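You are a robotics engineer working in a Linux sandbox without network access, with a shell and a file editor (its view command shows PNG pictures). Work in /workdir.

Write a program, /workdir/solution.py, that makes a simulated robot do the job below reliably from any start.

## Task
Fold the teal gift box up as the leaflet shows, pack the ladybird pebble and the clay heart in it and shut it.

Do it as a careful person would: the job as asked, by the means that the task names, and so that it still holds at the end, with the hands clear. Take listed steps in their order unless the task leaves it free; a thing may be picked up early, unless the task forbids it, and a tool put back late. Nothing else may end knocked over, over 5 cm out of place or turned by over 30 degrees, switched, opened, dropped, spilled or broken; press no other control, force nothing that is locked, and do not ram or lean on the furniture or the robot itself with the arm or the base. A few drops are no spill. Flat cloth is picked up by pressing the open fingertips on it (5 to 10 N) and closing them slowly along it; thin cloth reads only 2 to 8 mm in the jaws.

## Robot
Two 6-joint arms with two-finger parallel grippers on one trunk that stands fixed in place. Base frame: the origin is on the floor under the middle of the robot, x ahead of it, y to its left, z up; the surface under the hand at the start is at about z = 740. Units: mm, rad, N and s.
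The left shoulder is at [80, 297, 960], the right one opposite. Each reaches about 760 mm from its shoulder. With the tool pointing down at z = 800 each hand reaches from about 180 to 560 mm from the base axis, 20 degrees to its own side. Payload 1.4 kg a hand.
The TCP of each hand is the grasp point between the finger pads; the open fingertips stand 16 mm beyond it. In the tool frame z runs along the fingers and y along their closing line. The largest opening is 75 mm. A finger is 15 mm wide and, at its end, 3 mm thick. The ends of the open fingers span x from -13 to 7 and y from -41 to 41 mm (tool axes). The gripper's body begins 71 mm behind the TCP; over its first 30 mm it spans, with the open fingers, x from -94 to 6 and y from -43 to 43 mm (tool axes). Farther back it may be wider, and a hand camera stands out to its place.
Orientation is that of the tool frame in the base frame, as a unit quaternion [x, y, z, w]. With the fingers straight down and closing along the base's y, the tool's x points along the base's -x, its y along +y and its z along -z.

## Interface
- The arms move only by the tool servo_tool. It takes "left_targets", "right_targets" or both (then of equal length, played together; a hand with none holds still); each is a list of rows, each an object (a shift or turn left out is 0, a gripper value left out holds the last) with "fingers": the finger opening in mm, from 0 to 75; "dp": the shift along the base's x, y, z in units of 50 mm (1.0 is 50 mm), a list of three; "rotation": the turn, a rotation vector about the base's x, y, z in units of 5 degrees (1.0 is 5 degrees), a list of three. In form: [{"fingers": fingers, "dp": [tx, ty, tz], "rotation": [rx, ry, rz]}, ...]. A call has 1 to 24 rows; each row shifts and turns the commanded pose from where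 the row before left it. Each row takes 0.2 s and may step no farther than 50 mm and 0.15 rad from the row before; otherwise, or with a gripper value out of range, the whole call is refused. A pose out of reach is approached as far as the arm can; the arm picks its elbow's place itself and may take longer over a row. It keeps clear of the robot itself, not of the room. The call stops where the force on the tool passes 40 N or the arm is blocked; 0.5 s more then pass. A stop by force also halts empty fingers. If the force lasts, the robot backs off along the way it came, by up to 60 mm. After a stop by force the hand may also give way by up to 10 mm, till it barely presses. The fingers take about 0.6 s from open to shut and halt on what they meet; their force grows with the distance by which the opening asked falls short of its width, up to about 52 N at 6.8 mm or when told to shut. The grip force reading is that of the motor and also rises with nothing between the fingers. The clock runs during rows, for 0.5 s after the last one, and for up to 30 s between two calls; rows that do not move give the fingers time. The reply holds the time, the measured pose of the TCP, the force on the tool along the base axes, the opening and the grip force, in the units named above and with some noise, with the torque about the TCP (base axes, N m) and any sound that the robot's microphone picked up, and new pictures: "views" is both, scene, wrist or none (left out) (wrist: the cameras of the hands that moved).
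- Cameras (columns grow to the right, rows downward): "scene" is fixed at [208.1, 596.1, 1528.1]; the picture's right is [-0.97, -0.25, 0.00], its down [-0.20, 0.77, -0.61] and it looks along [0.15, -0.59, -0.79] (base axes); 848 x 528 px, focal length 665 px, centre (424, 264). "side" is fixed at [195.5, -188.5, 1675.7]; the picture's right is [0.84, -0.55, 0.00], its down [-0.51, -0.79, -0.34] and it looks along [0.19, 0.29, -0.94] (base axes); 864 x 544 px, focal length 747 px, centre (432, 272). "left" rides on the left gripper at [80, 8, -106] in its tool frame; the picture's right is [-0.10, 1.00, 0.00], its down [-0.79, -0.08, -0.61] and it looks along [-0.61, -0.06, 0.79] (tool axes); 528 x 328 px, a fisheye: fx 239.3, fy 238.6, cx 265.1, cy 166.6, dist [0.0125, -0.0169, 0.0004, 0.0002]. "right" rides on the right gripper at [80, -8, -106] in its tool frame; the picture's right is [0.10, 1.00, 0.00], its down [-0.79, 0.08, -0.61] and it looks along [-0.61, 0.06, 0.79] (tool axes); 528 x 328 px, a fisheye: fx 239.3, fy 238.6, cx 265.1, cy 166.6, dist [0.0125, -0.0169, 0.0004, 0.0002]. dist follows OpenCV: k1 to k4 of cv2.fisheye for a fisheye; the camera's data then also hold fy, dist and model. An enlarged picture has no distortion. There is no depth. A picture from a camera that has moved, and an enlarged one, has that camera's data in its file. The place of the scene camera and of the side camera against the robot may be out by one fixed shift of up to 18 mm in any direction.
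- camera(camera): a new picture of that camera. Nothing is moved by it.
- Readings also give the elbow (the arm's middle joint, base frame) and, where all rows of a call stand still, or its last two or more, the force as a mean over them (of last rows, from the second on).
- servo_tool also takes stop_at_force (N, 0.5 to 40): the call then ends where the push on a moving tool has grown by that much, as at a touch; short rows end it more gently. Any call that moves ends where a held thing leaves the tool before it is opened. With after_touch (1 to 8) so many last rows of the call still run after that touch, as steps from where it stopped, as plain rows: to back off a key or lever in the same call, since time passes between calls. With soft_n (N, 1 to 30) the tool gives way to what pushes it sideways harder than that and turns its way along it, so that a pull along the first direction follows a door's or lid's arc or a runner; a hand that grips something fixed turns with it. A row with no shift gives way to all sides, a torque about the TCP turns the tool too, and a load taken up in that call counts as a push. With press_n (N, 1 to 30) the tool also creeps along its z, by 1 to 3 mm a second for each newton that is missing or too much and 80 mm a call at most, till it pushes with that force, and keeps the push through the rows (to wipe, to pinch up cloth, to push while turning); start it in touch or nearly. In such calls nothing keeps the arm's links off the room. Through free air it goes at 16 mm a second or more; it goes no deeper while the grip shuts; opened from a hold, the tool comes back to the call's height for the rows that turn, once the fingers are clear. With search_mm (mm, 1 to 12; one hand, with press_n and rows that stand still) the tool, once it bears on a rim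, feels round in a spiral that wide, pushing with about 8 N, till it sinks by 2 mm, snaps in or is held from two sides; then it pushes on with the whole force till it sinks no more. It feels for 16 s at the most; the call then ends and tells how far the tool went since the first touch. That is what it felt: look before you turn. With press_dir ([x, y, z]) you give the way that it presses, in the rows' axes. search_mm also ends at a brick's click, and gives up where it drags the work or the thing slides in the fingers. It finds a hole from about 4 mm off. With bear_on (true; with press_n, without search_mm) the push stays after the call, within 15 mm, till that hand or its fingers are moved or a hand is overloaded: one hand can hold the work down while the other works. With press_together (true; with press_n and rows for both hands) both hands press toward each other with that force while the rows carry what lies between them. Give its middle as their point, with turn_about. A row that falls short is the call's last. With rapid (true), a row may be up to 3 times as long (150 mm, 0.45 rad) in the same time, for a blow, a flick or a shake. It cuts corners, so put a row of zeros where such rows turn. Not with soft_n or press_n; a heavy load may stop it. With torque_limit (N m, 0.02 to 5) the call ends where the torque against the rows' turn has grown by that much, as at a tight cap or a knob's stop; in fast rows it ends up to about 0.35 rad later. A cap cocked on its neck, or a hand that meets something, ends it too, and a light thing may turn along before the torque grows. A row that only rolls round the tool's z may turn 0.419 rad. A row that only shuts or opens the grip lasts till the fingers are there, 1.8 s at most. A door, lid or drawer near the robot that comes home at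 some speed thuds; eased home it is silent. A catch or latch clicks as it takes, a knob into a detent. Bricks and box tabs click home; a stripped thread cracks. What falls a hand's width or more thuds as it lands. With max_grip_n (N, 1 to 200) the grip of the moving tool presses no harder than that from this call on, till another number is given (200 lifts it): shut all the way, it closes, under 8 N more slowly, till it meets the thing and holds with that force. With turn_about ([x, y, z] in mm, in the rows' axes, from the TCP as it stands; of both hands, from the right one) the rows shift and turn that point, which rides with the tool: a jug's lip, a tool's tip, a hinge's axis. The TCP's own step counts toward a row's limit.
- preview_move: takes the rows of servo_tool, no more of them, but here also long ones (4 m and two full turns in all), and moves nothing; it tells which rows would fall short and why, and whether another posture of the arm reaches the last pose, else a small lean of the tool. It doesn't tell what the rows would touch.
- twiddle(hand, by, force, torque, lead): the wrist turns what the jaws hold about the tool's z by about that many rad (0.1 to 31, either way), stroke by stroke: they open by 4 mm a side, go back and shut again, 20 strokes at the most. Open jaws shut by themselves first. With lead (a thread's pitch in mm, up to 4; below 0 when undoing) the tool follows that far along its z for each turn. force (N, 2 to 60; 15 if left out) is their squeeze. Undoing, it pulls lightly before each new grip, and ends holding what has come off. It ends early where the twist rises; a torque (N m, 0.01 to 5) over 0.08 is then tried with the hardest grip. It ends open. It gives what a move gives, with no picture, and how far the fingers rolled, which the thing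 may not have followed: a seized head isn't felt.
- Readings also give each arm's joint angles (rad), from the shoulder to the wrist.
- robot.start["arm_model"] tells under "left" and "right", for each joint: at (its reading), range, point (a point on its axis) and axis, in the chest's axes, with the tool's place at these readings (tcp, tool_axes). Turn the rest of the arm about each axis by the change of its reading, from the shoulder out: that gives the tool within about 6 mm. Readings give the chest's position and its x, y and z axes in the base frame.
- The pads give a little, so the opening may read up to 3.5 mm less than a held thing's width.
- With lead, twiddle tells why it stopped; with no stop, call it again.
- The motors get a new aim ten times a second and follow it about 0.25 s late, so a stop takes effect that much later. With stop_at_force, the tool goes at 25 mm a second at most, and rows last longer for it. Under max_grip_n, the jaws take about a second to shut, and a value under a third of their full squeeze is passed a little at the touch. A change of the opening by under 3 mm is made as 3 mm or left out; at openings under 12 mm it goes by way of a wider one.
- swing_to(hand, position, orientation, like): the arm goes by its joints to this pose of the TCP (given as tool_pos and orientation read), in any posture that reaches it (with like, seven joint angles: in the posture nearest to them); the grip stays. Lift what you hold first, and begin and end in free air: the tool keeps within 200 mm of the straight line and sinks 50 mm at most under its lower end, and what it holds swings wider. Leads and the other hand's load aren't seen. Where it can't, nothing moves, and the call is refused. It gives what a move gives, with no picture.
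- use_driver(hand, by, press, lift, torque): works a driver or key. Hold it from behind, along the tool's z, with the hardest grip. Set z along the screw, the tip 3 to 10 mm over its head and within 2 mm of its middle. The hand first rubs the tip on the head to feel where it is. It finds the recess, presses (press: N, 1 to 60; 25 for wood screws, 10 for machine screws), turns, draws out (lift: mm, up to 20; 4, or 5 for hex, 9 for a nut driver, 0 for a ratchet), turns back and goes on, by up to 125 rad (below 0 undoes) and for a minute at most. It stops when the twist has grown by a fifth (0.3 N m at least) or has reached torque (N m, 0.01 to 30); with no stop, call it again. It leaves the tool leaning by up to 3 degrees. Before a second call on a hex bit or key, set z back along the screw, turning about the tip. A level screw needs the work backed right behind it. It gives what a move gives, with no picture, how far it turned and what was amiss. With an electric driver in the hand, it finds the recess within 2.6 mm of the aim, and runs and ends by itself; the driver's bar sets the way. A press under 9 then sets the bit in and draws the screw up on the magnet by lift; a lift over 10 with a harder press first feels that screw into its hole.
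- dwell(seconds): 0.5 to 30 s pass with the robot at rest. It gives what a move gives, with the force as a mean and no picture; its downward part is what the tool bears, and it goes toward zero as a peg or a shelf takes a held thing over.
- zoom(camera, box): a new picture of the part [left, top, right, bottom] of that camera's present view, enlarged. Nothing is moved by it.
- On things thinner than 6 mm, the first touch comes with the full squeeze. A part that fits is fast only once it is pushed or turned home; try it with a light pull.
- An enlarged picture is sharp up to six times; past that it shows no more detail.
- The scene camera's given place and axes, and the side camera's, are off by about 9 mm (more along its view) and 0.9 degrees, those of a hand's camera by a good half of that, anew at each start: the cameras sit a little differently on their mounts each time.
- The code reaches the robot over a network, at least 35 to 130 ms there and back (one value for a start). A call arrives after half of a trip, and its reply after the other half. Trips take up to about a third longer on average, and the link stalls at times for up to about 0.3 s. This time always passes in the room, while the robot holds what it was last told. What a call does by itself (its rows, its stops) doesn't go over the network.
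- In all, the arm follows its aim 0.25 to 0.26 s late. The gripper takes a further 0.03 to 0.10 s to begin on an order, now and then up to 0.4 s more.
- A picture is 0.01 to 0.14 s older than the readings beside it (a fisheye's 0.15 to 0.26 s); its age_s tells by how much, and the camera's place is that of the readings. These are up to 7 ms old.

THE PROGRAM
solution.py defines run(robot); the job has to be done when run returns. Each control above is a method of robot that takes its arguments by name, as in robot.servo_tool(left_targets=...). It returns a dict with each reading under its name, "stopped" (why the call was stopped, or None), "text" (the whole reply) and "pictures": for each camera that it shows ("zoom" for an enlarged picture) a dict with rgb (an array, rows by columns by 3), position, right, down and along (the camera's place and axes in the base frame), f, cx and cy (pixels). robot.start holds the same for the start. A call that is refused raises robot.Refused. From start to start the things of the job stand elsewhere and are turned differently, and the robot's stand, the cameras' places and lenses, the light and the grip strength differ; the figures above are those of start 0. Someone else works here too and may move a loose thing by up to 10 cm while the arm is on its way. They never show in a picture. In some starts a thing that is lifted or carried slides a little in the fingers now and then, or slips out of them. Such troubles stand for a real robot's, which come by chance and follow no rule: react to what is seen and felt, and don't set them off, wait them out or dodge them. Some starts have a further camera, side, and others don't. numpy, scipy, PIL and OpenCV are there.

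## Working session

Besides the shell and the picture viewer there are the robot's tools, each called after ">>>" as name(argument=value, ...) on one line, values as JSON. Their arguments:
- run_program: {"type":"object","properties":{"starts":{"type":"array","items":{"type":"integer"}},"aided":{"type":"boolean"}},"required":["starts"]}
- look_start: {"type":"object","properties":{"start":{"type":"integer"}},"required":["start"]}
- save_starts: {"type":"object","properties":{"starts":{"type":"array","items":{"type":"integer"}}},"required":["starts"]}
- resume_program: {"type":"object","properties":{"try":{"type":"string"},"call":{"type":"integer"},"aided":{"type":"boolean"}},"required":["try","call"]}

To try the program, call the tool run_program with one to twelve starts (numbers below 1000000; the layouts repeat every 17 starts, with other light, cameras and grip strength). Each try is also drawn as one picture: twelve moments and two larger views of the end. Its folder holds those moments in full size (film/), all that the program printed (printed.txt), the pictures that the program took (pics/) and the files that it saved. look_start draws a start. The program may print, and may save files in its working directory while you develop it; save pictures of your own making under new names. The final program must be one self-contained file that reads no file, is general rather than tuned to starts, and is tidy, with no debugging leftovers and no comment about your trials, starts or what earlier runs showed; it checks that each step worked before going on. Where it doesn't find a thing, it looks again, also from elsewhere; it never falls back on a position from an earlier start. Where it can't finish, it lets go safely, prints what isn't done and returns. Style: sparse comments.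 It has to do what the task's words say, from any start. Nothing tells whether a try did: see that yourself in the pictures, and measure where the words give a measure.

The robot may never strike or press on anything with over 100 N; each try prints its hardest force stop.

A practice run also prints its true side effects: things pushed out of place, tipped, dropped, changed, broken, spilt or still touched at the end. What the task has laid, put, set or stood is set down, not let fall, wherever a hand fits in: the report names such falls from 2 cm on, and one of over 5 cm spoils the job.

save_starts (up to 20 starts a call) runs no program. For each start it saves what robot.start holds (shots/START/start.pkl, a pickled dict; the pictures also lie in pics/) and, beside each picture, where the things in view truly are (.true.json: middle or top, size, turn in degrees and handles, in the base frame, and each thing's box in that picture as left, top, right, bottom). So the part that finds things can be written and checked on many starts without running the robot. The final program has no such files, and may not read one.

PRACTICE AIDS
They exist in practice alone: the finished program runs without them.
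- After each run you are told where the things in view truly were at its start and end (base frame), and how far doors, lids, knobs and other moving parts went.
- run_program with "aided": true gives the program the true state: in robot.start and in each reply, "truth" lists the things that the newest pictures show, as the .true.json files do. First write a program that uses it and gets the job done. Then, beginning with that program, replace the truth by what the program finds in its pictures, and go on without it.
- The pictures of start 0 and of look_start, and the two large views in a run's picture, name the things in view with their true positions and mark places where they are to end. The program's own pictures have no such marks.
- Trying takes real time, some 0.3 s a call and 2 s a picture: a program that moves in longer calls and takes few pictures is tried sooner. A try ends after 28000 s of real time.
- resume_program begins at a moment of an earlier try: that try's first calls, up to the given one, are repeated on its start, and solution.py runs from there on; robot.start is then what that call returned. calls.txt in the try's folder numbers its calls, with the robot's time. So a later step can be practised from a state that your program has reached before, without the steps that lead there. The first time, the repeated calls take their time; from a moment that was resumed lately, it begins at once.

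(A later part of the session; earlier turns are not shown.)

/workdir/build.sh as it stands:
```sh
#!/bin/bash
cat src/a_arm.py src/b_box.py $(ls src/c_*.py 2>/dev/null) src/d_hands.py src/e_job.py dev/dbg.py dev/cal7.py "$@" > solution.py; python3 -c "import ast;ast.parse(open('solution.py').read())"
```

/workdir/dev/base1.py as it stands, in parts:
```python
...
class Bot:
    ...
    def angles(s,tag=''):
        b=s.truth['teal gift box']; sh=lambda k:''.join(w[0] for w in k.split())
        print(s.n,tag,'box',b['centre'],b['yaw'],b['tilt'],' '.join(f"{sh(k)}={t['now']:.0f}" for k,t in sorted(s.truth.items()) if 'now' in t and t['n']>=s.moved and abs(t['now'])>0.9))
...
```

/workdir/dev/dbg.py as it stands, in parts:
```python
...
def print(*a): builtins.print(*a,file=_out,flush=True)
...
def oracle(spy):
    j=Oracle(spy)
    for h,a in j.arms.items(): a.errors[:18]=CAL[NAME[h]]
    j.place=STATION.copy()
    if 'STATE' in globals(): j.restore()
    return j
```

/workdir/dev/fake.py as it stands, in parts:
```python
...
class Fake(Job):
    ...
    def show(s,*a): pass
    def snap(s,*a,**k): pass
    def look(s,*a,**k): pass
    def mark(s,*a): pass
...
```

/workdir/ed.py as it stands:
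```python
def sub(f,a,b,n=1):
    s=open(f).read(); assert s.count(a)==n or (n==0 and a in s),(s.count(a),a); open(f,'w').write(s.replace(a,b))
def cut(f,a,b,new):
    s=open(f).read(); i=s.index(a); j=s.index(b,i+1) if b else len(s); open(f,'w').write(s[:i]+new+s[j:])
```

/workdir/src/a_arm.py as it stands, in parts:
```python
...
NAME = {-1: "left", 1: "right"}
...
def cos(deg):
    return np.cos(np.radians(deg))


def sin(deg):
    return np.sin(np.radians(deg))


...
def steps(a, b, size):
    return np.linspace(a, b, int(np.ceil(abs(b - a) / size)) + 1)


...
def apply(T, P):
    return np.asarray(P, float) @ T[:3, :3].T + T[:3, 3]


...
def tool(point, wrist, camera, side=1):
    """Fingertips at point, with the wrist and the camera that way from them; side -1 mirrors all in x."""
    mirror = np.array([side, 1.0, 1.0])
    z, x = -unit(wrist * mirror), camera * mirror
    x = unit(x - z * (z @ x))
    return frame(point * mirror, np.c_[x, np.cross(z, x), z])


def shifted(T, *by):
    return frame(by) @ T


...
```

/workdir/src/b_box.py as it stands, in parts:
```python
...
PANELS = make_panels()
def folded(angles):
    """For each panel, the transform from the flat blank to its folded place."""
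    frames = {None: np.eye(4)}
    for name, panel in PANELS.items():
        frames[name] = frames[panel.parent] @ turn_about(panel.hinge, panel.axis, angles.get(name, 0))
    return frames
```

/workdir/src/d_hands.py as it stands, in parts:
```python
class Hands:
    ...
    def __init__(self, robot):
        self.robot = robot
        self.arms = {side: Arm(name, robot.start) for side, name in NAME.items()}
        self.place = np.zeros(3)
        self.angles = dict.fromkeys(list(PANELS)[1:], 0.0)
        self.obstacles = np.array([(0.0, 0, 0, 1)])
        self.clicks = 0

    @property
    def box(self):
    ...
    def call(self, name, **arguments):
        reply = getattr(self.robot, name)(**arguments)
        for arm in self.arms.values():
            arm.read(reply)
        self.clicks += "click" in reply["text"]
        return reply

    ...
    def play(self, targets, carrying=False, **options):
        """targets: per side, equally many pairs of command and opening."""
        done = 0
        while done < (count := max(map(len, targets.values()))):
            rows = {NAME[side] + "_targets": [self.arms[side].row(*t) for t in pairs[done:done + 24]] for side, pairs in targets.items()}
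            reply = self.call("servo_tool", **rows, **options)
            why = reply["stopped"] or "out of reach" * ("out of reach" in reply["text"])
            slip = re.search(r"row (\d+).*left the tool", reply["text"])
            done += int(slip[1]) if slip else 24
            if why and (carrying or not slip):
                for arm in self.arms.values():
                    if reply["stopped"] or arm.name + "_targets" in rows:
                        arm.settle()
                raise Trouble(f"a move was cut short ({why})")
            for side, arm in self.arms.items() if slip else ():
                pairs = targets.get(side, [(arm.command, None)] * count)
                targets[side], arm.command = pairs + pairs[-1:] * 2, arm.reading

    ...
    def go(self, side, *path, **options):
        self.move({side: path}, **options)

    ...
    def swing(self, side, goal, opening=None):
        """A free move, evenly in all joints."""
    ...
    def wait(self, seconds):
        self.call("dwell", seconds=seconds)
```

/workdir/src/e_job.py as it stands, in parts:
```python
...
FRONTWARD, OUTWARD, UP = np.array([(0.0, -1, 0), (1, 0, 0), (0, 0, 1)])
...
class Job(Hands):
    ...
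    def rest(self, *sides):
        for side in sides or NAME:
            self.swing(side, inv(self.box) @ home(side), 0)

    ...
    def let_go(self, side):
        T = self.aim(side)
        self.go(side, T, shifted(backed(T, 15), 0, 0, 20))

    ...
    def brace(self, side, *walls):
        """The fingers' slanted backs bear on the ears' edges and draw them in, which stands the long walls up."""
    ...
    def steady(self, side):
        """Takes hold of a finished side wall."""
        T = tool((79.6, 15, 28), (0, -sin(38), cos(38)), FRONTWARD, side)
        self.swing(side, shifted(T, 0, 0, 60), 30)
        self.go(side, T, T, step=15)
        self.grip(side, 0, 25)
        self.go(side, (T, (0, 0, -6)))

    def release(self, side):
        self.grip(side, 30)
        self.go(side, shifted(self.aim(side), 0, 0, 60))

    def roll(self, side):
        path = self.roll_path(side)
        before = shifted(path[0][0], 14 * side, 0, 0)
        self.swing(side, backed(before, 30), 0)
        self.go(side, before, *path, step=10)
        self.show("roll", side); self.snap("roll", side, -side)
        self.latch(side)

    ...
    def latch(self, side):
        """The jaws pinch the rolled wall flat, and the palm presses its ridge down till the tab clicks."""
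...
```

```bash
cd /workdir; cat src/e_job.py; cat dev/dbg.py
```

```text
STATION = np.array([400.0, 0.0, -90.0])
FRONTWARD, OUTWARD, UP = np.array([(0.0, -1, 0), (1, 0, 0), (0, 0, 1)])
LOW_SPOTS = [(side * x, y) for side in NAME for x, y in ((180, -10), (115, -15), (100, -78), (40, -85))]
SPOTS = LOW_SPOTS + [(side * x, y) for side in NAME for x, y in ((100, 78), (98, 163), (30, 232))]
EAR_WAYS = {
    "back": (((1, 0, 1), FRONTWARD), ((0.7, -0.75, 1), (-0.8, -1, 0))),
    "front": (((0.7, -0.3, 1), OUTWARD), ((0.7, 0.05, 1), OUTWARD)),
}


def home(side):
    return on_table(*STATION) @ tool((240, -20, 150), (0.45, -0.1, 1), FRONTWARD, side)


class Job(Hands):
    def __init__(self, robot):
        super().__init__(robot)
        self.near_edge = 190

    def stroke(self, change, spots):
        """Finds two spots and ways to hold the hands for sliding the blank by change."""
        places = [on_table(*self.place + s * change) for s in steps(0, 1, 1 / max(2, norm(change[:2]) / 14 + abs(change[2]) / 6))]
        tracks = [np.array([apply(B, [*spot, CARD + 1]) for B in places]) for spot in spots]
        tracks = [t for t in tracks if t[:, 0].min() > max(self.near_edge + 25, 250)]
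        start = self.place

        @cache
        def way(side, i):
            for wrist, camera in (((-0.1, -0.45 * side, 1), (-0.3, -side, 0)), ((-0.35, -0.3 * side, 1), (-1, -0.7 * side, 0)), ((0.1, -0.7 * side, 1), (0.2, -side, 0))):
                path, fits = [tool(p, wrist, camera) for p in tracks[i]], True
                for s in (0, 1, 0.5):
                    q = self.arms[side].posture(shifted(path[int(s * (len(path) - 1))], 0, 0, 25)) if fits else None
                    self.place = start + s * change
                    fits = q is not None and self.room(side, [q], alone=True).min() > 12
                self.place = start
                if fits:
                    return [inv(self.box) @ T for T in path]

        strain = lambda side, i: np.max(norm(tracks[i][:, :2] - (420, -170 * side), axis=1)) ** 2
        pairs = [(l, r) for l, r in product(range(len(tracks)), repeat=2) if (tracks[l] - tracks[r])[:, 1].min() > 130 and norm(tracks[l][0] - tracks[r][0]) > 190]
        for l, r in sorted(pairs, key=lambda p: strain(-1, p[0]) + strain(1, p[1])):
            if way(-1, l) and way(1, r):
                return {-1: way(-1, l), 1: way(1, r)}

    def slide(self, goal, spots):
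        """Presses both hands' tips on the flat card and slides it toward goal."""
        whole = np.r_[goal[:2] - self.place[:2], wrap(goal[2] - self.place[2])]
        for parts in range(int(abs(whole[2]) / 70) + 1, 9):
            change = whole / (1, 1, parts)
            paths = self.stroke(change, spots)
            if paths:
                break
        else:
            raise Trouble("the blank lies out of reach")
        press = np.array([0, 0, -7.0])
        for side, p in paths.items():
            self.swing(side, shifted(p[0], 0, 0, 30), 0)
        self.move({side: [shifted(p[0], 0, 0, 8), p[0], (p[0], press)] for side, p in paths.items()}, step=15)
        for side, p in paths.items():
            ways = [unit((B - A)[:3, 3]) for A, B in zip(p, p[1:])]
            p = [(shifted(T, *4 * way), press + 3.2 * way) for T, way in zip(p[1:], ways)]
            paths[side] = p + [p[-1], p[-1][0], shifted(p[-1][0], 0, 0, 12), shifted(p[-1][0], 0, 0, 30)]
        self.move(paths)
        self.place = self.place + change

    def rest(self, *sides):
        for side in sides or NAME:
            self.swing(side, inv(self.box) @ home(side), 0)

    def hold(self, side, x, y, load=(0, 0, -20), wrist=(0.75, -0.1, 1), camera=OUTWARD):
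        T = shifted(tool((x, y, CARD), wrist, camera, side), 0, 0, 2)
        self.swing(side, shifted(backed(T, 15), 0, 0, 20), 0)
        self.go(side, shifted(T, 0, 0, 8), T, (T, (0, 0, load[2])), (T, load), step=15)

    def let_go(self, side):
        T = self.aim(side)
        self.go(side, T, shifted(backed(T, 15), 0, 0, 20))

    def crease(self, name, point):
        """The hinge's frame at a point of the flap: origin, function of the angle giving the flap's way, radius."""
        panel = PANELS[name]
        T = folded(self.angles)[panel.parent]
        point = np.array([*point, CARD / 2])
        radius = (point - panel.hinge) @ panel.out
        return apply(T, point - radius * panel.out), lambda a: T[:3, :3] @ (cos(a) * panel.out + sin(a) * np.array(UP)), radius

    def prise(self, side, name, edge, by, lean=0, gap=4.0):
        """One finger presses the card down behind the crease, the other grips the flap's cut edge, and the hand rolls."""
        panel = PANELS[name]
        camera = side * OUTWARD if panel.out[1] else FRONTWARD
        edge = np.array([*edge, CARD])
        upright = tool(edge + 5.5 * sin(lean) * UP, cos(lean) * UP + sin(lean) * camera, camera)

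        def rolled(a, span, at_heel, at_edge, push=0, gap=0):
            heel = edge - (span - gap - 3) * panel.out
            T = turn_about(heel, panel.axis, a - 2.4) @ shifted(upright, *(gap - span / 2) * panel.out)
            return T, np.r_[-(at_heel + at_edge) * UP - push * panel.out, np.cross(heel - T[:3, 3], (at_edge - at_heel) * UP)]

        T, load = rolled(0, 75, 22, 4, gap=gap)
        self.swing(side, shifted(T, 0, 0, 25), 75)
        self.go(side, shifted(T, 0, 0, 6), T, (T, load), step=10)
        span = 74 - gap
        self.go(side, *[(*rolled(0, span, 22, 4, 2), 0)] * 5, max_grip_n=11)
        with suppress(Trouble):
            for a in steps(6, by, 6):
                self.go(side, *[(*rolled(b, span - b / 10, 25, -3, 4), 0) for b in (a - 4, a - 2, a)], max_grip_n=11 + a / 30)
                self.show("prise", side)
            self.wait(1.5)
        self.snap("prise", side)
        T, load = self.aim(side), rolled(a, span, 25, -3, 3)[1]
        self.go(side, (T, load / 2, 75), (T, load / 4), T, shifted(backed(T, 15), 0, 0, 20), max_grip_n=200)

    def sweep(self, side, name, point, wrist, camera, end, forces, bite=9, openings=(0, 0)):
        """The path of a finger that hooks the flap's edge and then follows its outer face round the hinge."""
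        origin, way, radius = self.crease(name, point)
        T, start = tool((0, 0, 0), wrist, camera, side), self.angles[name]
        slant = np.degrees(np.arctan2(-T[:3, 2] @ way(90), -T[:3, 2] @ way(0)))
        across = T[:3, 1] * np.sign(T[:3, 1] @ way(slant + 90))
        path = []
        for a in steps(start, end, min(6, 800 / radius)):
            finger, opening = max(a, slant), round(np.interp(a, (60, 110), openings) / 5) * 5
            tip = origin + radius * way(a) - bite * way(finger) + np.interp(a - slant, (0, 90), (0 if opening else 4, 1.5)) * way(finger - 90)
            tip[2] = max(tip[2], 4)
            path.append((shifted(T, *tip + across * opening / 2), np.interp(a, (start, start + 20, 100), (0, *forces)) * way(finger + 85), opening))
        return shifted(path[0][0], *8 * unit(way(slant - 90) * (1, 1, 0))), path

    def ear_path(self, side, wall):
        """A fingertip takes the ear round low down, where the push has little leverage on the wall."""
        name, sign = (wall + " ear", side), PANELS[wall].out[1]
        first, last = (tool((0, 0, 0), *way, side) for way in EAR_WAYS[wall])
        path = []
        for a in steps(self.angles[name] - 15, 162, 10):
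            lean = min(self.angles[wall], 78) + np.interp(a, (-15, 15, 90, 150), (0, 10, 2, -6))
            T = blend(first, last, np.interp(a, (15, 125), (0, 1)))
            ear = folded({wall: lean, name: a})[name]
            push = ear[:3, 2]
            tip = apply(ear, (side * 114, sign * 63, 0)) - push * (np.abs(push @ T[:3, :2]) @ (5.5, 2.7))
            path.append((shifted(T, *tip), push * np.interp(a - self.angles[name], (0, 20, 70), (0, 3, 1.8))))
        return path

    def fold_ear(self, side, wall):
        path = self.ear_path(side, wall)
        self.swing(side, shifted(backed(path[0][0], 30), *20 * PANELS[wall].out), 0)
        self.go(side, shifted(path[0][0], *10 * PANELS[wall].out), *path, step=12)
        self.wait(4)
        self.snap("ear", side)
        back = [T for T, _ in path[:-11:-1]]
        self.go(side, *back, backed(back[-1], 30))

    def roll_path(self, side):
        """One finger stands the side flap up and takes its edge round over the ears, while the other backs the outer wall."""
        names = [(part, side) for part in ("outer", "top", "inner")]
        start = np.array([self.angles[name] for name in names])
        keys = []  # the leading tip's place, the fingers' slant and forward lean, the opening, the push
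        for outer in [start[0], *steps(start[0] + 8, 84, 8)]:
            angles = np.r_[outer, start[1:] + 9 * (outer > start[0])]
            edge, slant = apply(folded(dict(zip(names, angles)))[names[2]], (side * 210.7, 6, 0)), max(angles.sum(), 55)
            x, z = side * edge[0] - 12 * cos(slant) + 2.5, max(edge[2] - 12 * sin(slant) - 2, 5)
            keys.append((x, 6 + outer / 5, z, 55, 34 + outer / 12, np.interp(outer, (40, 84), (0, 56)), *1.6 * (outer > start[0]) * np.array([-sin(slant), cos(slant)])))
        keys += [(46, 26, 88, 62, 42, 64, -1.5, -1), (38, 32, 68, 64, 44, 64, 0, -2), (38, 32, 60, 66, 45, 54, 0, -2), (41, 32, 46, 70, 45, 50, 0, -2),
                 (50, 32, 28, 80, 46, 38, 0, -1), (60, 32, 18, 90, 46, 28, 0, 0)]
        path = []
        for x, y, z, slant, lean, opening, *push in keys:
            middle = x + opening / 2 * sin(slant), y, z - opening / 2 * cos(slant)
            T = tool(middle, (cos(slant), -sin(lean) / cos(lean), sin(slant)), FRONTWARD, side)
            path.append((T, (side * push[0], 0, push[1]), opening))
        return path

    def brace(self, side, *walls):
        """The fingers' slanted backs bear on the ears' edges and draw them in, which stands the long walls up."""
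        path = []
        for s in steps(0, 1, 0.15):
            spots = np.array([apply(folded({**self.angles, wall: self.angles[wall] * (1 - s) + 89 * s})[wall + " ear", side], (side * 116, 97 * PANELS[wall].out[1], 1.5)) for wall in walls])
            T = shifted(tool((-18, 0, 4), (sin(48), 0, cos(48)), UP, side), *spots.mean(0))
            path.append((T, (0, 0, -10 * len(walls)), np.clip(np.ptp(spots[:, 1]) - 5, 0, 75)))
        T, load, opening = path[0]
        self.swing(side, shifted(T, 0, 0, 25), opening)
        self.go(side, shifted(T, 0, 0, 6), T, *path, path[-1], step=10)

    def steady(self, side):
        """Takes hold of a finished side wall."""
        T = tool((79.6, 15, 28), (0, -sin(38), cos(38)), FRONTWARD, side)
        self.swing(side, shifted(T, 0, 0, 60), 30)
        self.go(side, T, T, step=15)
        self.grip(side, 0, 25)
        self.go(side, (T, (0, 0, -6)))

    def release(self, side):
        self.grip(side, 30)
        self.go(side, shifted(self.aim(side), 0, 0, 60))

    def roll(self, side):
        path = self.roll_path(side)
        before = shifted(path[0][0], 14 * side, 0, 0)
        self.swing(side, backed(before, 30), 0)
        self.go(side, before, *path, step=10)
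        self.show("roll", side); self.snap("roll", side, -side)
        self.latch(side)

    def raise_front(self):
        self.hold(-1, 50, 18, (0, -3, -20), (0.4, -0.03, 1))
        before, path = self.sweep(1, "front", (55, -110), (0.7, -0.22, 1), OUTWARD, 132, (6, 3.5), 10, (75, 35))
        self.swing(1, shifted(before, 0, 0, 25), 75)
        self.go(1, before, *path)
        self.wait(8)
        self.snap("front", 1)
        self.go(1, *[p[0] for p in path[:-12:-1]], backed(path[-11][0], 40))
        self.let_go(-1)

    def latch(self, side):
        """The jaws pinch the rolled wall flat, and the palm presses its ridge down till the tab clicks."""
        def astride(x, z, opening, force=0):
            T = tool((x, 32, z), (-0.07, -sin(46), cos(46)), FRONTWARD, side)
            return [(T, np.r_[-force * UP, np.cross(85 * T[:3, 2], force * UP)], opening)] * 3

        for key in ((79, 18, 20), (82, 18, 12)):
            self.go(side, *astride(*key))
            self.show("pinch", side); self.snap("pinch", -side)
        clicks = self.clicks
        for force in (8, 16, 20, 24, 28, 31):
            self.go(side, *astride(82, 13, 12, force))
            self.show("latch", side); self.snap("latch", -side)
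            if self.clicks > clicks:
                break
        self.go(side, *astride(82, 14, 26), *astride(80, 80, 26))


import pickle, builtins, traceback
np.set_printoptions(precision=1, suppress=True, linewidth=200)
_out=open('out.txt','w')
def print(*a): builtins.print(*a,file=_out,flush=True)
TN={'front wall':'front','back wall':'back','lid':'lid','tuck flap':'tuck'}
for _s,_n in NAME.items():
    for _a,_b in (('front ear','front ear'),('back ear','back ear'),('lid wing','wing'),('outer wall','outer'),('wall top','top'),('inner wall','inner')): TN[f'{_n} {_a}']=(_b,_s)
def short(k): return k if isinstance(k,str) else ''.join(w[0] for w in k[0].split())+'?RL'[k[1]]
def fmt(A): return ' '.join(f'{short(k)}={v:.0f}' for k,v in A.items() if abs(v)>1.5)
class Spy:
    def __init__(s,robot):
        s.r=robot; s.start=robot.start; s.Refused=robot.Refused; s.n=globals().get('N0',0); s.truth={}; s.log=[]; s.moved=0; s.t=0; s.note(robot.start)
    def note(s,r):
        for t in r.get('truth',[]): s.truth[t['name'].replace('teal gift box ','')]=dict(t,n=s.n)
    def fresh(s): return {k:t for k,t in s.truth.items() if t['n']>=s.moved}
    def true_angles(s): return {TN[k]:s.fresh()[k]['now'] for k in TN if k in s.fresh()}
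    def __getattr__(s,name):
        def f(**kw):
            r=getattr(s.r,name)(**kw); s.n+=1
            if 'left_tool_pos' in r: s.moved=s.n; s.t=r['time']; s.last=r
            s.note(r)
            s.log.append(dict(n=s.n,name=name,r={k:v for k,v in r.items() if k!='pictures'}))
            for l in r['text'].split('\n'):
                if not l.startswith(('left_','right_','time','chest','left joints','right joints','taken')) and 'times; it has' not in l and l.strip(): print('  >>',s.n,l[:200])
            return r
        return f
class Debug:
    trace=0
    def go(s,side,*path,**kw):
        if not s.trace or len(path)<8: return super().go(side,*path,**kw)
        for k in range(0,len(path),s.trace):
            super().go(side,*path[k:k+s.trace],**dict(kw,views='wrist')); T,G=s.pose(side),s.aim(side); b=s.robot.truth['teal gift box']
            s.save(s.robot.last['pictures'][NAME[side]],'tr')
            print('  ',s.robot.n,k+s.trace,T[:3,3].round(),'e',(T-G)[:3,3].round(),np.degrees(rotvec(T[:3,:3]@G[:3,:3].T)).round(),'F',(s.box[:3,:3].T@s.robot.last[NAME[side]+'_wrist_force']).round(),'o',s.arms[side].opening,'g',s.robot.last[NAME[side]+'_gripper_force'],b['centre'],b['yaw'],fmt(s.robot.true_angles()))
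    def show(s,tag,*sides):
        for h in sides:
            T,G=s.pose(h),s.aim(h)
            print(s.robot.n,tag,'?RL'[h],'p',T[:3,3],'err',(T-G)[:3,3],'F',s.box[:3,:3].T@s.robot.last[NAME[h]+'_wrist_force'],'o',s.arms[h].opening,'g',s.robot.last[NAME[h]+'_gripper_force'],'q',np.degrees(s.arms[h].q).round())
    def save(s,p,tag): cv2.imwrite(f'p{s.robot.n:03d}_{tag}.jpg',p['rgb'][...,::-1])
    def snap(s,tag,*cams,at=(0,20,60),w=520):
        for cam in cams or ('scene',):
            if cam in NAME: s.save(s.robot.camera(camera=NAME[cam])['pictures'][NAME[cam]],tag); continue
            if not hasattr(s,'_c'+cam): setattr(s,'_c'+cam,s.robot.camera(camera=cam)['pictures'][cam])
            c=getattr(s,'_c'+cam); d=apply(s.box,at)-c['position']; z=d@c['along']
            u=d@c['right']/z*c['f']+c['cx']; v=d@c['down']/z*c['f']+c['cy']; k=w/2*c['f']/z
            s.save(s.robot.zoom(camera=cam,box=[int(max(0,u-k)),int(max(0,v-k*.63)),int(min(u+k,c['rgb'].shape[1])),int(min(v+k*.63,c['rgb'].shape[0]))])['pictures']['zoom'],tag)
        b=s.robot.truth.get('teal gift box')
        if b: print(s.robot.n,f't={s.robot.t:.0f}',tag,b['centre'],b['yaw'],b['tilt'],fmt(s.robot.true_angles()))
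    def mark(s,tag):
        st=dict(n=s.robot.n,place=s.place.tolist(),angles={k:float(v) for k,v in s.angles.items()},arms={h:{k:np.asarray(getattr(a,k)).tolist() for k in ('errors','command','aim_q','load','lead')} for h,a in s.arms.items()})
        open(f'mark_{tag}.txt','w').write(f'\nSTATE={st!r}\nN0={s.robot.n}\n'); print('MARK',tag,s.robot.n)
    def restore(s):
        s.place=np.array(STATE['place']); s.angles=dict(STATE['angles'])
        for h,a in s.arms.items():
            for k,v in STATE['arms'][h].items(): setattr(a,k,np.array(v))
            a.load=np.r_[a.load,0,0,0][:6]
class Oracle(Debug,Job):
    def look(s,*moved,**kw):
        s.wait(.5)
        for c in ('left','right'): s.robot.camera(camera=c)
        s.snap('look')
        s.angles.update(s.robot.true_angles()); t=s.robot.fresh(); b=t['teal gift box']
        F=folded(s.angles); P=[[0,0]]; Q=[b['centre'][:2]]
        for k,n in TN.items():
            if k in t and (isinstance(n,str) or n[0] in('outer','top','inner')): P.append(apply(F[n],PANELS[n].hinge)[:2]); Q.append(t[k]['pivot'][:2])
        P,Q=np.array(P)@[1,1j],np.array(Q)@[1,1j]; z=np.sum((Q-Q.mean())*np.conj(P-P.mean()))+3000*np.exp(1j*np.radians(b['yaw'])); z/=abs(z); c=Q.mean()-z*P.mean()
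        s.place=np.array([c.real,c.imag,np.degrees(np.angle(z))])
        if np.abs(c+z*P-Q).max()>2: s.place=np.array([*b['centre'][:2],b['yaw']])
def run(robot):
    spy=Spy(robot)
    try:
        if 'arm_model' not in spy.start: spy.start=dict(spy.start,arm_model=ARM_MODEL)
        main(spy)
    except Trouble as e: print('TROUBLE',e)
    except Exception: print(traceback.format_exc())
    finally: pickle.dump(spy.log,open('log.pkl','wb'))
def oracle(spy):
    j=Oracle(spy)
    for h,a in j.arms.items(): a.errors[:18]=CAL[NAME[h]]
    j.place=STATION.copy()
    if 'STATE' in globals(): j.restore()
    return j
```

```bash
cd /workdir; cat lg.py; for r in 069 071 074 068; do echo == $r; grep -n "left the tool\|pinch\|latch\|click" runs/${r}_start7/out.txt | cut -c1-230 | head -40; done
```

```text
import pickle,sys,numpy as np
np.set_printoptions(precision=1,suppress=True,linewidth=200)
L=pickle.load(open(f'runs/{sys.argv[1]}/log.pkl','rb'))
for e in L:
    r=e['r']
    if int(sys.argv[2])<=e['n']<=int(sys.argv[3]) and 'left_tool_pos' in r:
        print(e['n'],r['time'],*[f"| {np.array(r[h+'_tool_pos'])} F{np.array(r[h+'_wrist_force'])} o{r[h+'_opening']} g{r[h+'_gripper_force']}" for h in ('left','right')],'STOP' if r['stopped'] else '')
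== 069
48:  >> 219 stopped in row 2 (right hand): the held thing left the tool; the commanded pose is now the measured one
52:223 pinch R p [77.2 23.  16.3] err [ 0.3 -5.  -1.7] F [-1.4 -1.6  3.3] o 18.1 g 4.9 q [ 42.  32. 127. -19. 119.  26.]
53:224 t=388 pinch [408.0, -1.0, 741.0] -88.0 0 front=90 back=90 feL=97 beL=100 feR=90 oR=90 tR=41 iR=128
54:225 pinch R p [81.5 24.  16. ] err [ 1.5 -4.  -2. ] F [-1.4 -0.8 -0.8] o 8.2 g 53.1 q [ 41.  32. 128. -20. 119.  25.]
55:226 t=389 pinch [408.0, -1.0, 742.0] -88.0 0 front=91 back=90 feL=98 beL=100 feR=90 beR=90 oR=90 tR=56 iR=123
56:227 pinch R p [80.7 24.7 16.2] err [ 0.7 -3.3 -1.8] F [-2.7  1.   0.5] o 10.2 g 7.0 q [ 41.  32. 128. -20. 119.  25.]
57:228 t=391 pinch [408.0, 0.0, 741.0] -88.0 0 front=91 back=90 feL=97 beL=100 feR=90 beR=90 oR=90 tR=55 iR=122
58:  >> 229 stopped in row 4 (right hand): the held thing left the tool; the commanded pose is now the measured one
59:230 latch R p [80.3 23.6 13.1] err [ 0.3 -4.4  0.1] F [ 1.6 -2.5 13.5] o 9.1 g 1.8 q [ 41.  32. 128. -21. 118.  25.]
60:231 t=394 latch [409.0, 0.0, 741.0] -88.0 0 front=91 back=90 feL=95 beL=100 feR=90 beR=90 oR=90 tR=61 iR=119
61:232 latch R p [79.7 21.9 10.8] err [-0.3 -6.1 -2.2] F [ 0.7 -3.5 20.2] o 9.1 g 1.3 q [ 41.  32. 128. -21. 118.  26.]
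62:233 t=395 latch [409.0, 0.0, 741.0] -88.0 0 front=91 back=90 feL=94 beL=100 feR=90 beR=90 oR=90 tR=63 iR=117
63:234 latch R p [80.2 20.6  9. ] err [ 0.2 -7.4 -4. ] F [-0.3 -4.  25.6] o 9.1 g 1.9 q [ 41.  33. 128. -21. 118.  26.]
64:235 t=397 latch [409.0, 0.0, 741.0] -88.0 0 front=91 back=90 feL=94 beL=100 feR=90 beR=90 oR=90 tR=66 iR=113
65:236 latch R p [82.7 16.4  2.8] err [  2.7 -11.6 -10.2] F [-0.9 -1.9 26.7] o 9.3 g 2.3 q [ 41.  33. 129. -21. 118.  26.]
66:237 t=398 latch [409.0, 0.0, 741.0] -88.0 0 front=91 back=83 feL=94 beL=100 feR=90 beR=90 oR=90 tR=69 iR=111
67:238 latch R p [82.3 15.5  1.8] err [  2.3 -12.5 -11.2] F [-0.  -1.6 30.1] o 9.3 g 1.8 q [ 41.  33. 129. -21. 118.  26.]
68:239 t=399 latch [409.0, 0.0, 741.0] -88.0 0 front=91 back=83 feL=94 beL=100 feR=90 beR=90 oR=90 tR=70 iR=110
69:240 latch R p [82.2 14.7  1.1] err [  2.2 -13.3 -11.9] F [-1.  -2.4 32.4] o 9.3 g 2.2 q [ 41.  33. 129. -21. 118.  26.]
70:241 t=400 latch [409.0, 0.0, 741.0] -88.0 0 front=91 back=83 feL=94 beL=100 feR=90 beR=90 oR=90 tR=70 iR=110
== 071
4:  >> 218 stopped in row 3 (right hand): the held thing left the tool; the commanded pose is now the measured one
5:219 pinch R p [76.6 32.6 17.3] err [-0.4 -5.4 -0.7] F [-2.9 -0.8  4.7] o 16.6 g 2.6 q [ 41.  33. 126. -20. 119.  25.]
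6:220 t=386 pinch [410.0, 0.0, 741.0] -87.0 0 front=89 back=90 feL=98 beL=100 feR=90 beR=90 oR=90 tR=44 iR=126
7:221 pinch R p [80.  33.1 16.7] err [ 0.  -4.9 -1.3] F [-1.9  1.1 -0.1] o 8.3 g 44.6 q [ 40.  33. 127. -21. 118.  24.]
8:222 t=387 pinch [410.0, 0.0, 741.0] -87.0 0 front=90 back=90 feL=98 beL=100 feR=90 beR=90 oR=90 tR=56 iR=123
9:223 pinch R p [78.8 35.7 18.2] err [-1.2 -2.3  0.2] F [-1.4 -0.5 -0.1] o 10.6 g 8.9 q [ 40.  33. 127. -22. 119.  24.]
10:224 t=389 pinch [410.0, 1.0, 741.0] -87.0 0 front=91 back=90 feL=97 beL=100 feR=90 beR=90 oR=90 tR=54 iR=123
11:  >> 225 stopped in row 4 (right hand): the held thing left the tool; the commanded pose is now the measured one
12:226 latch R p [78.1 34.2 14. ] err [-1.9 -3.8  1. ] F [ 3.8 -5.  14.4] o 9.1 g 2.2 q [ 40.  33. 127. -23. 118.  24.]
13:227 t=392 latch [413.0, 2.0, 741.0] -89.0 0 front=91 back=90 feL=94 beL=100 feR=90 beR=90 oR=90 tR=61 iR=118
14:228 latch R p [78.3 33.  11.7] err [-1.7 -5.  -1.3] F [ 0.4 -4.6 21.2] o 9.1 g 2.5 q [ 40.  34. 127. -23. 118.  24.]
15:229 t=393 latch [413.0, 2.0, 741.0] -89.0 0 front=91 back=80 feL=94 beL=100 feR=90 beR=90 oR=90 tR=66 iR=114
16:230 latch R p [78.8 31.   9.8] err [-1.2 -7.  -3.2] F [-0.6 -4.7 26.2] o 9.1 g 2.3 q [ 40.  34. 127. -23. 118.  24.]
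17:231 t=394 latch [413.0, 2.0, 741.0] -89.0 0 front=91 back=80 feL=93 beL=100 feR=90 beR=90 oR=90 tR=67 iR=112
18:232 latch R p [80.8 26.9  3.5] err [  0.8 -11.1  -9.5] F [ 0.4 -3.9 28. ] o 9.3 g 1.8 q [ 40.  34. 127. -22. 118.  25.]
19:233 t=395 latch [413.0, 2.0, 741.0] -89.0 0 front=91 back=80 feL=93 beL=100 feR=90 beR=90 oR=90 tR=68 iR=112
20:234 latch R p [80.7 26.   2. ] err [  0.7 -12.  -11. ] F [-0.5 -2.4 31.1] o 9.3 g 2.7 q [ 40.  35. 127. -21. 118.  25.]
21:235 t=396 latch [413.0, 2.0, 741.0] -89.0 0 front=91 back=80 feL=93 beL=100 feR=90 beR=90 oR=90 tR=69 iR=111
22:236 latch R p [80.3 25.3  1.1] err [  0.3 -12.7 -11.9] F [-0.2 -2.1 34. ] o 9.3 g 2.4 q [ 40.  35. 127. -22. 117.  25.]
23:237 t=398 latch [413.0, 2.0, 741.0] -89.0 0 front=91 back=80 feL=93 beL=100 feR=90 beR=90 oR=90 tR=70 iR=110
== 074
4:218 pinch R p [76.3 35.5 24.5] err [-2.7  3.5  6.5] F [ 3.3 -2.9  3.3] o 20.3 g 0.9 q [ 42.  33. 122. -14. 123.  25.]
5:219 t=385 pinch [407.0, -1.0, 741.0] -89.0 0 front=84 back=87 feL=107 beL=110 feR=90 beR=90 oR=90 tR=42 iR=126
6:  >> 220 stopped in row 3 (right hand): the held thing left the tool; the commanded pose is now the measured one
7:221 pinch R p [76.9 38.1 24.8] err [-5.1  6.2  6.7] F [-1.2  0.5  1.7] o 12.2 g 3.2 q [ 42.  33. 124. -17. 123.  24.]
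8:222 t=388 pinch [412.0, 2.0, 742.0] -91.0 1 front=85 back=87 feL=96 beL=100 feR=90 beR=90 oR=90 tR=56 iR=121
9:  >> 223 stopped in row 2 (right hand): the held thing left the tool; the commanded pose is now the measured one
10:224 latch R p [77.9 33.8 14.6] err [-4.1  1.8  1.6] F [0.4 0.5 9.3] o 11.8 g 0.7 q [ 42.  34. 124. -18. 122.  24.]
11:225 t=391 latch [411.0, 3.0, 741.0] -91.0 0 front=86 back=87 feL=91 beL=100 feR=90 beR=90 oR=90 tR=60 iR=119
12:226 latch R p [78.  32.  11.8] err [-4.  -0.  -1.2] F [ 0.5 -1.7 18.2] o 11.8 g 0.4 q [ 42.  35. 124. -17. 122.  24.]
13:227 t=392 latch [411.0, 3.0, 741.0] -91.0 0 front=91 back=79 feL=87 beL=100 feR=90 beR=90 oR=90 tR=64 iR=116
14:228 latch R p [78.6 30.7 10.6] err [-3.4 -1.3 -2.4] F [ 0.6 -1.5 21.7] o 11.8 g 0.2 q [ 42.  35. 124. -17. 122.  24.]
15:229 t=394 latch [411.0, 3.0, 741.0] -91.0 0 front=91 back=79 feL=87 beL=100 feR=90 beR=90 oR=90 tR=65 iR=115
16:230 latch R p [80.4 28.5  7.5] err [-1.6 -3.5 -5.5] F [ 0.1 -0.3 25.8] o 11.8 g 0.8 q [ 42.  35. 124. -17. 122.  24.]
17:231 t=395 latch [411.0, 3.0, 741.0] -91.0 0 front=91 back=79 feL=86 beL=100 feR=90 beR=90 oR=90 tR=66 iR=113
18:232 latch R p [81.5 26.5  3.1] err [-0.5 -5.5 -9.9] F [-0.2 -0.3 27. ] o 11.8 g 1.8 q [ 42.  36. 124. -16. 122.  25.]
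19:233 t=396 latch [411.0, 3.0, 741.0] -91.0 0 front=91 back=79 feL=86 beL=100 feR=90 beR=90 oR=90 tR=67 iR=113
20:234 latch R p [81.  25.4  2.2] err [ -1.   -6.6 -10.8] F [-0.8  1.2 29.7] o 12.0 g 1.6 q [ 42.  36. 124. -16. 122.  25.]
21:235 t=397 latch [411.0, 3.0, 741.0] -91.0 0 front=91 back=79 feL=86 beL=100 feR=90 beR=90 oR=90 tR=68 iR=112
== 068
2:286 pinch R p [73.2 23.4 16.2] err [-0.8 -4.6 -1.7] F [-0.4 -0.8  3.3] o 28.3 g 0.1 q [ 43.  33. 125. -15. 122.  32.]
3:287 t=447 pinch [407.0, 5.0, 741.0] -93.0 0 front=84 back=84 feL=104 beL=102 feR=89 beR=89 oR=89 tR=40 iR=119
4:288 pinch R p [78.7 25.  16.4] err [ 1.7 -3.  -1.6] F [-0.7 -1.5  1.1] o 16.5 g 1.8 q [ 43.  32. 126. -16. 123.  31.]
5:289 t=449 pinch [407.0, 5.0, 741.0] -93.0 0 front=84 back=84 feL=105 beL=103 feR=90 beR=90 oR=90 tR=46 iR=124
6:290 pinch R p [82.4 25.3 16.1] err [ 2.4 -2.7 -1.9] F [-1.9 -0.4 -0.3] o 8.3 g 47.4 q [ 43.  32. 126. -16. 123.  31.]
7:291 t=450 pinch [407.0, 5.0, 741.0] -93.0 0 front=84 back=84 feL=105 beL=103 feR=90 beR=90 oR=90 tR=57 iR=123
8:292 pinch R p [81.7 25.9 16.1] err [ 1.7 -2.1 -1.9] F [-2.6 -0.3  0.4] o 9.9 g 6.1 q [ 43.  32. 126. -16. 123.  31.]
9:293 t=452 pinch [407.0, 5.0, 741.0] -93.0 0 front=85 back=84 feL=105 beL=103 feR=90 beR=90 oR=90 tR=57 iR=122
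10:  >> 294 stopped in row 3 (right hand): the held thing left the tool; the commanded pose is now the measured one
11:295 latch R p [81.3 24.8 13.4] err [ 1.3 -3.1  0.4] F [-0.2 -2.3 12.8] o 9.1 g 2.0 q [ 43.  33. 126. -17. 122.  31.]
12:296 t=454 latch [408.0, 6.0, 741.0] -93.0 0 front=85 back=84 feL=99 beL=96 feR=90 beR=90 oR=90 tR=61 iR=119
13:297 latch R p [80.8 23.2 11.1] err [ 0.8 -4.8 -1.9] F [-0.  -4.9 20. ] o 9.1 g 2.5 q [ 43.  33. 126. -17. 122.  31.]
14:298 t=455 latch [408.0, 6.0, 741.0] -93.0 0 front=86 back=84 feL=98 beL=96 feR=90 beR=90 oR=90 tR=63 iR=116
15:299 latch R p [81.9 21.7  9.2] err [ 1.8 -6.3 -3.8] F [-1.2 -4.  24.8] o 9.1 g 2.1 q [ 43.  33. 126. -17. 122.  31.]
16:300 t=457 latch [408.0, 6.0, 741.0] -93.0 0 front=86 back=84 feL=98 beL=96 feR=90 beR=90 oR=90 tR=67 iR=113
17:301 latch R p [84.  18.8  4.5] err [ 4.  -9.2 -8.5] F [-1.8 -3.  26.4] o 9.1 g 2.9 q [ 43.  34. 126. -17. 122.  31.]
18:302 t=458 latch [408.0, 6.0, 741.0] -93.0 0 front=86 back=84 feL=98 beL=96 feR=89 beR=89 oR=90 tR=75 iR=105
19:  >> 303 heard: click
20:303 latch R p [84.4 17.3  0.5] err [  4.3 -10.7 -12.5] F [-1.9 -2.9 27.9] o 9.3 g 3.0 q [ 43.  34. 126. -17. 122.  31.]
21:304 t=459 latch [409.0, 6.0, 741.0] -93.0 0 front=86 back=85 feL=98 beL=96 feR=89 beR=89 oR=90 tR=88 iR=92
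```

```bash
cd /workdir; cat dev/x2.py; cat dev/fake.py; cat runs/077_start7/out.txt | cut -c1-220 | head -50; cat ed.py
```

```text
def main(spy):
    j=oracle(spy); R=j.arms[1]
    def pose(z): return tool((79.6,0,z),(0,-sin(30),cos(30)),FRONTWARD,1)
    j.hold(-1,35,-5,(0,0,-12),(.3,-.3,1))
    j.swing(1,pose(90),30)
    def grab():
        j.go(1,(pose(90),(0,0,0),30),pose(90),pose(90),pose(62),pose(62)); j.grip(1,8.5); j.show('held',1)
    def raw(tag,os,by=80,**kw):
        c=R.command; rows=[R.row(shifted(c,0,0,by*(k+1)/len(os)),o) for k,o in enumerate(os)]
        r=j.call('servo_tool',right_targets=rows,**kw); print(tag,r['stopped']); j.show(tag,1,-1)
        if r['stopped']:
            c=j.arms[-1].command; j.arms[-1].command=j.arms[-1].reading; R.settle()
            if 'bear' not in tag: j.play({-1:[(c,None)]*4})
    grab(); raw('plain',[None]*8)
    grab(); raw('plus .3',[9.6]*8)
    grab(); raw('ramp',[9.3+.05*(k+1) for k in range(8)])
    grab(); raw('one row',[None],45); raw('one row',[None],45); raw('next',[None]*2,4)
    r=j.call('servo_tool',left_targets=[{}]*4,press_n=12,press_dir=[0,0,-1],bear_on=True); j.show('bear',-1)
    grab(); raw('bear',[None]*8); j.wait(2); j.show('after',-1)
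import pickle,glob,sys
def load(*extra):
    g={}
    src=''.join(open(f).read() for f in sorted(glob.glob('/workdir/src/*.py')))+open('/workdir/dev/cal7.py').read()+''.join(open(f).read() for f in extra)
    src+='''
import pickle
np.set_printoptions(precision=1, suppress=True, linewidth=200)
def short(k): return k if isinstance(k,str) else ''.join(w[0] for w in k[0].split())+'?RL'[k[1]]
class FR:
    start=pickle.load(open('/workdir/shots/7/start.pkl','rb'))
class Fake(Job):
    trace=0
    def play(s,rows,**kw):
        for h,r in rows.items():
            a=s.arms[h]; a.q=a.aim_q
            for x in r: a.opening=a.opening if x[1] is None else x[1]
        s.rows=getattr(s,'rows',0)+max(map(len,rows.values()))
    def wait(s,t): pass
    def show(s,*a): pass
    def snap(s,*a,**k): pass
    def look(s,*a,**k): pass
    def mark(s,*a): pass
    def report(s,side,T,opening=0,angles=None,tag='',n=4):
        arm=s.arms[side]; G=s.box@T; out=apply(G,[-45,0,-182])-arm.point[0]
        q,miss=arm.solve(G,np.array([-np.arctan2(out[1],out[0]),.8,1.5,.8,1.57,0]),arm.true)
        b=arm.balls(q,opening); P=b[:,:3]; o=s.arms[-side]; ob=o.balls(o.aim_q,o.opening); F=folded({**s.angles,**(angles or {})})
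        G_={short(k):p.distance(apply(inv(s.box@F[k]),P))-1.5 for k,p in PANELS.items()}
        G_['table']=P[:,2]-TABLE; G_['plat']=np.maximum(P[:,0]-170,P[:,2]-900); G_['ARM']=(norm(P[:,None]-ob[:,:3],axis=-1)-ob[:,3]).min(-1)
        L=sorted(((v-b[:,3]).min(),k,(v-b[:,3]).argmin()) for k,v in G_.items())
        print(tag,T[:3,3].round(),'ok' if arm.posture(G) is not None else 'NO',f'miss {miss:.0f}',np.degrees(q).round(),' '.join(f'{k}:{d:.0f}({i})' for d,k,i in L[:n]))
def fake():
    j=Fake(FR)
    j.place=STATION.copy()
    if 'STATE' in globals():
        j.place=np.array(STATE['place']); j.angles=dict(STATE['angles'])
        for h,a in j.arms.items():
            for k,v in STATE['arms'][h].items(): setattr(a,k,np.array(v))
            a.load=np.r_[a.load,0,0,0][:6]; a.q=a.aim_q; a.opening=0
    return j
'''
    exec(compile(src,'all','exec'),g); return g
323 held R p [81.3 -3.  60.4] err [ 1.7 -2.9 -1.6] F [ 0.9 -1.   4.1] o 9.1 g 6.8 q [ 40.  25. 114.  16. 111.  34.]
  >> 324 stops so far: 1, the hardest at 62 N
  >> 324 stopped in row 8 (left hand): the force on the tool passed its limit at 62 N (the readings are from after the stop); the commanded pose is now the measured one
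plain stopped in row 8 (left hand): the force on the tool passed its limit at 62 N (the readings are from after the stop); the commanded pose is now the measured one
324 plain R p [77.2 -9.  95.5] err [-2.4 -9.  33.5] F [-0.3  0.6  1.4] o 8.0 g 0.0 q [ 41.  22. 109.  25. 110.  35.]
324 plain L p [-34.5  -1.7   7.8] err [0.5 3.3 2.8] F [0.7 1.1 1.2] o 0.0 g 0.0 q [ 39.  35. 115.   5.  84. -54.]
  >> 325 stops so far: 1, the hardest at 62 N
  >> 326 stops so far: 1, the hardest at 62 N
  >> 327 stops so far: 1, the hardest at 62 N
327 held R p [85.9 -3.2 58.8] err [ 6.3 -3.2 -3.2] F [ 0.9 -0.3  2.6] o 9.6 g 8.1 q [ 40.  25. 115.  16. 112.  34.]
  >> 328 stops so far: 1, the hardest at 62 N
plus .3 None
328 plus .3 R p [ 85.6  -7.  126.3] err [ 6.  -6.9 64.3] F [-0.8  0.4 -2. ] o 8.0 g 0.1 q [ 40.  18. 107.  31. 112.  34.]
328 plus .3 L p [-37.8 -10.6   2.5] err [-2.8 -5.6 -2.5] F [-0.5 -0.2 16.2] o 0.0 g 0.2 q [ 40.  37. 112.  10.  86. -53.]
  >> 329 stops so far: 1, the hardest at 62 N
  >> 330 stops so far: 1, the hardest at 62 N
330 held R p [86.1 -2.5 59.4] err [ 6.5 -2.5 -2.6] F [-0.2 -0.3  3.4] o 9.4 g 7.6 q [ 40.  25. 115.  15. 112.  34.]
  >> 331 stops so far: 1, the hardest at 62 N
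ramp None
331 ramp R p [ 85.9  -6.9 126.1] err [ 6.3 -6.9 64.1] F [ 0.3  0.1 -3.4] o 8.0 g 0.0 q [ 40.  18. 107.  31. 112.  34.]
331 ramp L p [-38.2 -11.8   2.5] err [-3.2 -6.8 -2.5] F [-1.  -1.9 17. ] o 0.0 g 0.1 q [ 40.  37. 112.  10.  86. -53.]
  >> 332 stops so far: 1, the hardest at 62 N
  >> 333 stops so far: 1, the hardest at 62 N
333 held R p [86.5 -2.  58.6] err [ 6.9 -2.  -3.4] F [ 1.  -2.   2.9] o 9.6 g 8.8 q [ 40.  25. 115.  15. 112.  34.]
  >> 334 stops so far: 1, the hardest at 62 N
  >> 334 stopped in row 1 (right hand): the held thing left the tool; the commanded pose is now the measured one
one row stopped in row 1 (right hand): the held thing left the tool; the commanded pose is now the measured one
334 one row R p [85.1 -7.7 90.9] err [ 5.5 -7.7 28.9] F [ 0.  -0.4  0. ] o 8.0 g 0.2 q [ 40.  21. 112.  23. 111.  34.]
334 one row L p [-37.4  -8.    5.7] err [-2.4 -3.   0.7] F [-0.4  0.5  0.5] o 0.0 g 0.1 q [ 40.  36. 112.  10.  86. -53.]
  >> 335 stops so far: 1, the hardest at 62 N
  >> 336 stops so far: 1, the hardest at 62 N
one row None
336 one row R p [ 86.8 -10.2 130.4] err [ 1.7 -2.5 39.4] F [ 1.1 -0.5 -2.8] o 8.0 g 0.0 q [ 40.  18. 106.  33. 111.  34.]
336 one row L p [-38.1 -11.4   2.6] err [-3.1 -6.4 -2.4] F [-1.3 -1.6 16. ] o 0.0 g 0.1 q [ 40.  37. 112.  10.  86. -53.]
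  >> 337 stops so far: 1, the hardest at 62 N
next None
337 next R p [ 86.8  -9.8 133.2] err [ 1.7 -2.  42.2] F [ 0.2  0.  -3. ] o 8.0 g 0.0 q [ 40.  18. 106.  34. 111.  34.]
337 next L p [-38.1 -11.4   2.6] err [-3.1 -6.4 -2.4] F [-1.1 -0.7 15.2] o 0.0 g 0.0 q [ 40.  37. 112.  10.  86. -53.]
  >> 338 stops so far: 1, the hardest at 62 N
338 bear L p [-38.5 -11.2   2.7] err [-3.5 -6.2 -2.3] F [-1.4 -2.3 15.7] o 0.0 g 0.1 q [ 40.  37. 112.  10.  86. -53.]
  >> 339 stops so far: 1, the hardest at 62 N
  >> 340 stops so far: 1, the hardest at 62 N
340 held R p [85.8 -0.4 63.6] err [ 6.2 -0.4  1.6] F [ 1.7 -0.2  2.5] o 9.1 g 6.0 q [ 40.  25. 114.  16. 113.  34.]
  >> 341 stops so far: 1, the hardest at 62 N
  >> 341 stopped in row 5 (right hand): the held thing left the tool; the commanded pose is now the measured one
bear stopped in row 5 (right hand): the held thing left the tool; the commanded pose is now the measured one
341 bear R p [84.1 -2.7 99.7] err [ 4.5 -2.7 37.7] F [-0.1 -1.2 -0.6] o 8.0 g 0.1 q [ 40.  21. 110.  25. 112.  34.]
341 bear L p [-38.2 -12.4   2.8] err [-3.2 -7.4 -2.2] F [-1.1 -0.8 14.1] o 0.0 g 0.0 q [ 40.  37. 112.  10.  86. -53.]
  >> 342 stops so far: 1, the hardest at 62 N
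342 after L p [-38.2 -12.4   2.8] err [-3.2 -7.4 -2.2] F [-1.3 -0.6 14.5] o 0.0 g 0.0 q [ 40.  37. 112.  10.  86. -53.]
def sub(f,a,b,n=1):
    s=open(f).read(); assert s.count(a)==n or (n==0 and a in s),(s.count(a),a); open(f,'w').write(s.replace(a,b))
def cut(f,a,b,new):
    s=open(f).read(); i=s.index(a); j=s.index(b,i+1) if b else len(s); open(f,'w').write(s[:i]+new+s[j:])
```

```bash
cd /workdir
python3 - <<'E'
from ed import *
f='src/e_job.py'
cut(f,'    def brace(','    def steady(','''    def brace(self, side, *walls):
        """The fingers' slanted backs bear on the ears' edges and draw them in, which stands the long walls up."""
        def spots(s, x):
            frames = folded({**self.angles, **{wall: self.angles[wall] * (1 - s) + 89 * s for wall in walls}})
            return np.array([apply(frames[wall + " ear", side], (side * x, (166.5 - 0.6 * x) * PANELS[wall].out[1], 1.5)) for wall in walls])

        x = next((x for x in range(102, 118) if 0 < np.ptp(spots(0, x)[:, 1]) < 84), 116)
        path = []
        for s in steps(0, 1, 0.15):
            T = shifted(tool((-18, 0, 4), (sin(48), 0, cos(48)), UP, side), *spots(s, x).mean(0))
            path.append((T, (0, 0, -10 * len(walls)), np.clip(np.ptp(spots(s, x)[:, 1]) - 5, 0, 75)))
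        T, load, opening = path[0]
        self.swing(side, shifted(T, 0, 0, 25), opening)
        self.go(side, shifted(T, 0, 0, 6), T, *path, path[-1], step=10)
        print("brace", x)

''')
cut(f,'    def latch(',None,'''    def latch(self, side):
        """The jaws knead the rolled wall flat while the palm presses its ridge down, till the tab clicks."""
        def astride(z, opening, force=0):
            T = tool((80, 32, z), (0, -sin(46), cos(46)), FRONTWARD, side)
            return T, np.r_[-force * UP, np.cross(85 * T[:3, 2], force * UP)], opening

        clicks = self.clicks
        self.go(side, *[astride(18, opening) for opening in (22, 18, 14, 10, 0, 0, 0, 0, 0, 0)])
        self.show("pinch", side); self.snap("pinch", -side)
        self.go(side, astride(18, 9), astride(16, 9), astride(13, 9, 4), astride(13, 9, 16))
        for force in (20, 24, 28, 31, 34, 34):
            self.go(side, *[astride(13, opening, force) for opening in (5.5, 5.5, 5.5, 9, 9, 9, 9)])
            self.show("latch", side); self.snap("latch", -side)
            if self.clicks > clicks:
                break
        self.go(side, astride(14, 9), *[astride(14, 26)] * 3, astride(80, 26))
''')
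f='src/d_hands.py'
sub(f,'''            reply = self.call("servo_tool", **rows, **options)
''','''            for side in targets:
                first = rows[NAME[side] + "_targets"][0]
                if self.loose and self.asked[side] < 74:
                    first["fingers"] = max(first.get("fingers", 0), self.asked[side] + 0.1)
                self.asked[side] = [self.asked[side], *[r["fingers"] for r in rows[NAME[side] + "_targets"] if "fingers" in r]][-1]
            reply = self.call("servo_tool", **rows, **options)
''')
sub(f,'''        self.clicks = 0
''','''        self.clicks = 0
        self.loose, self.asked = False, {-1: 0, 1: 0}
''')
E
cat > dev/x2.py <<'E'
def main(spy):
    j=oracle(spy)
    j.brace(-1,'front','back'); j.wait(5); j.look(); j.let_go(-1); j.look()
    j.brace(-1,'front','back'); j.look(); j.mark('braced'); j.loose=True
    j.roll(1); j.rest(1); j.look(); j.let_go(-1); j.rest(); j.look(); j.mark('rollR')
    if j.clicks:
        j.loose=False; j.steady(1); j.look(); j.loose=True; j.roll(-1); j.rest(-1); j.release(1); j.rest(); j.look(); j.mark('rollL')
E
./build.sh runs/069_start7/mark_ears4.txt dev/x2.py
```

```text
(no output)
```

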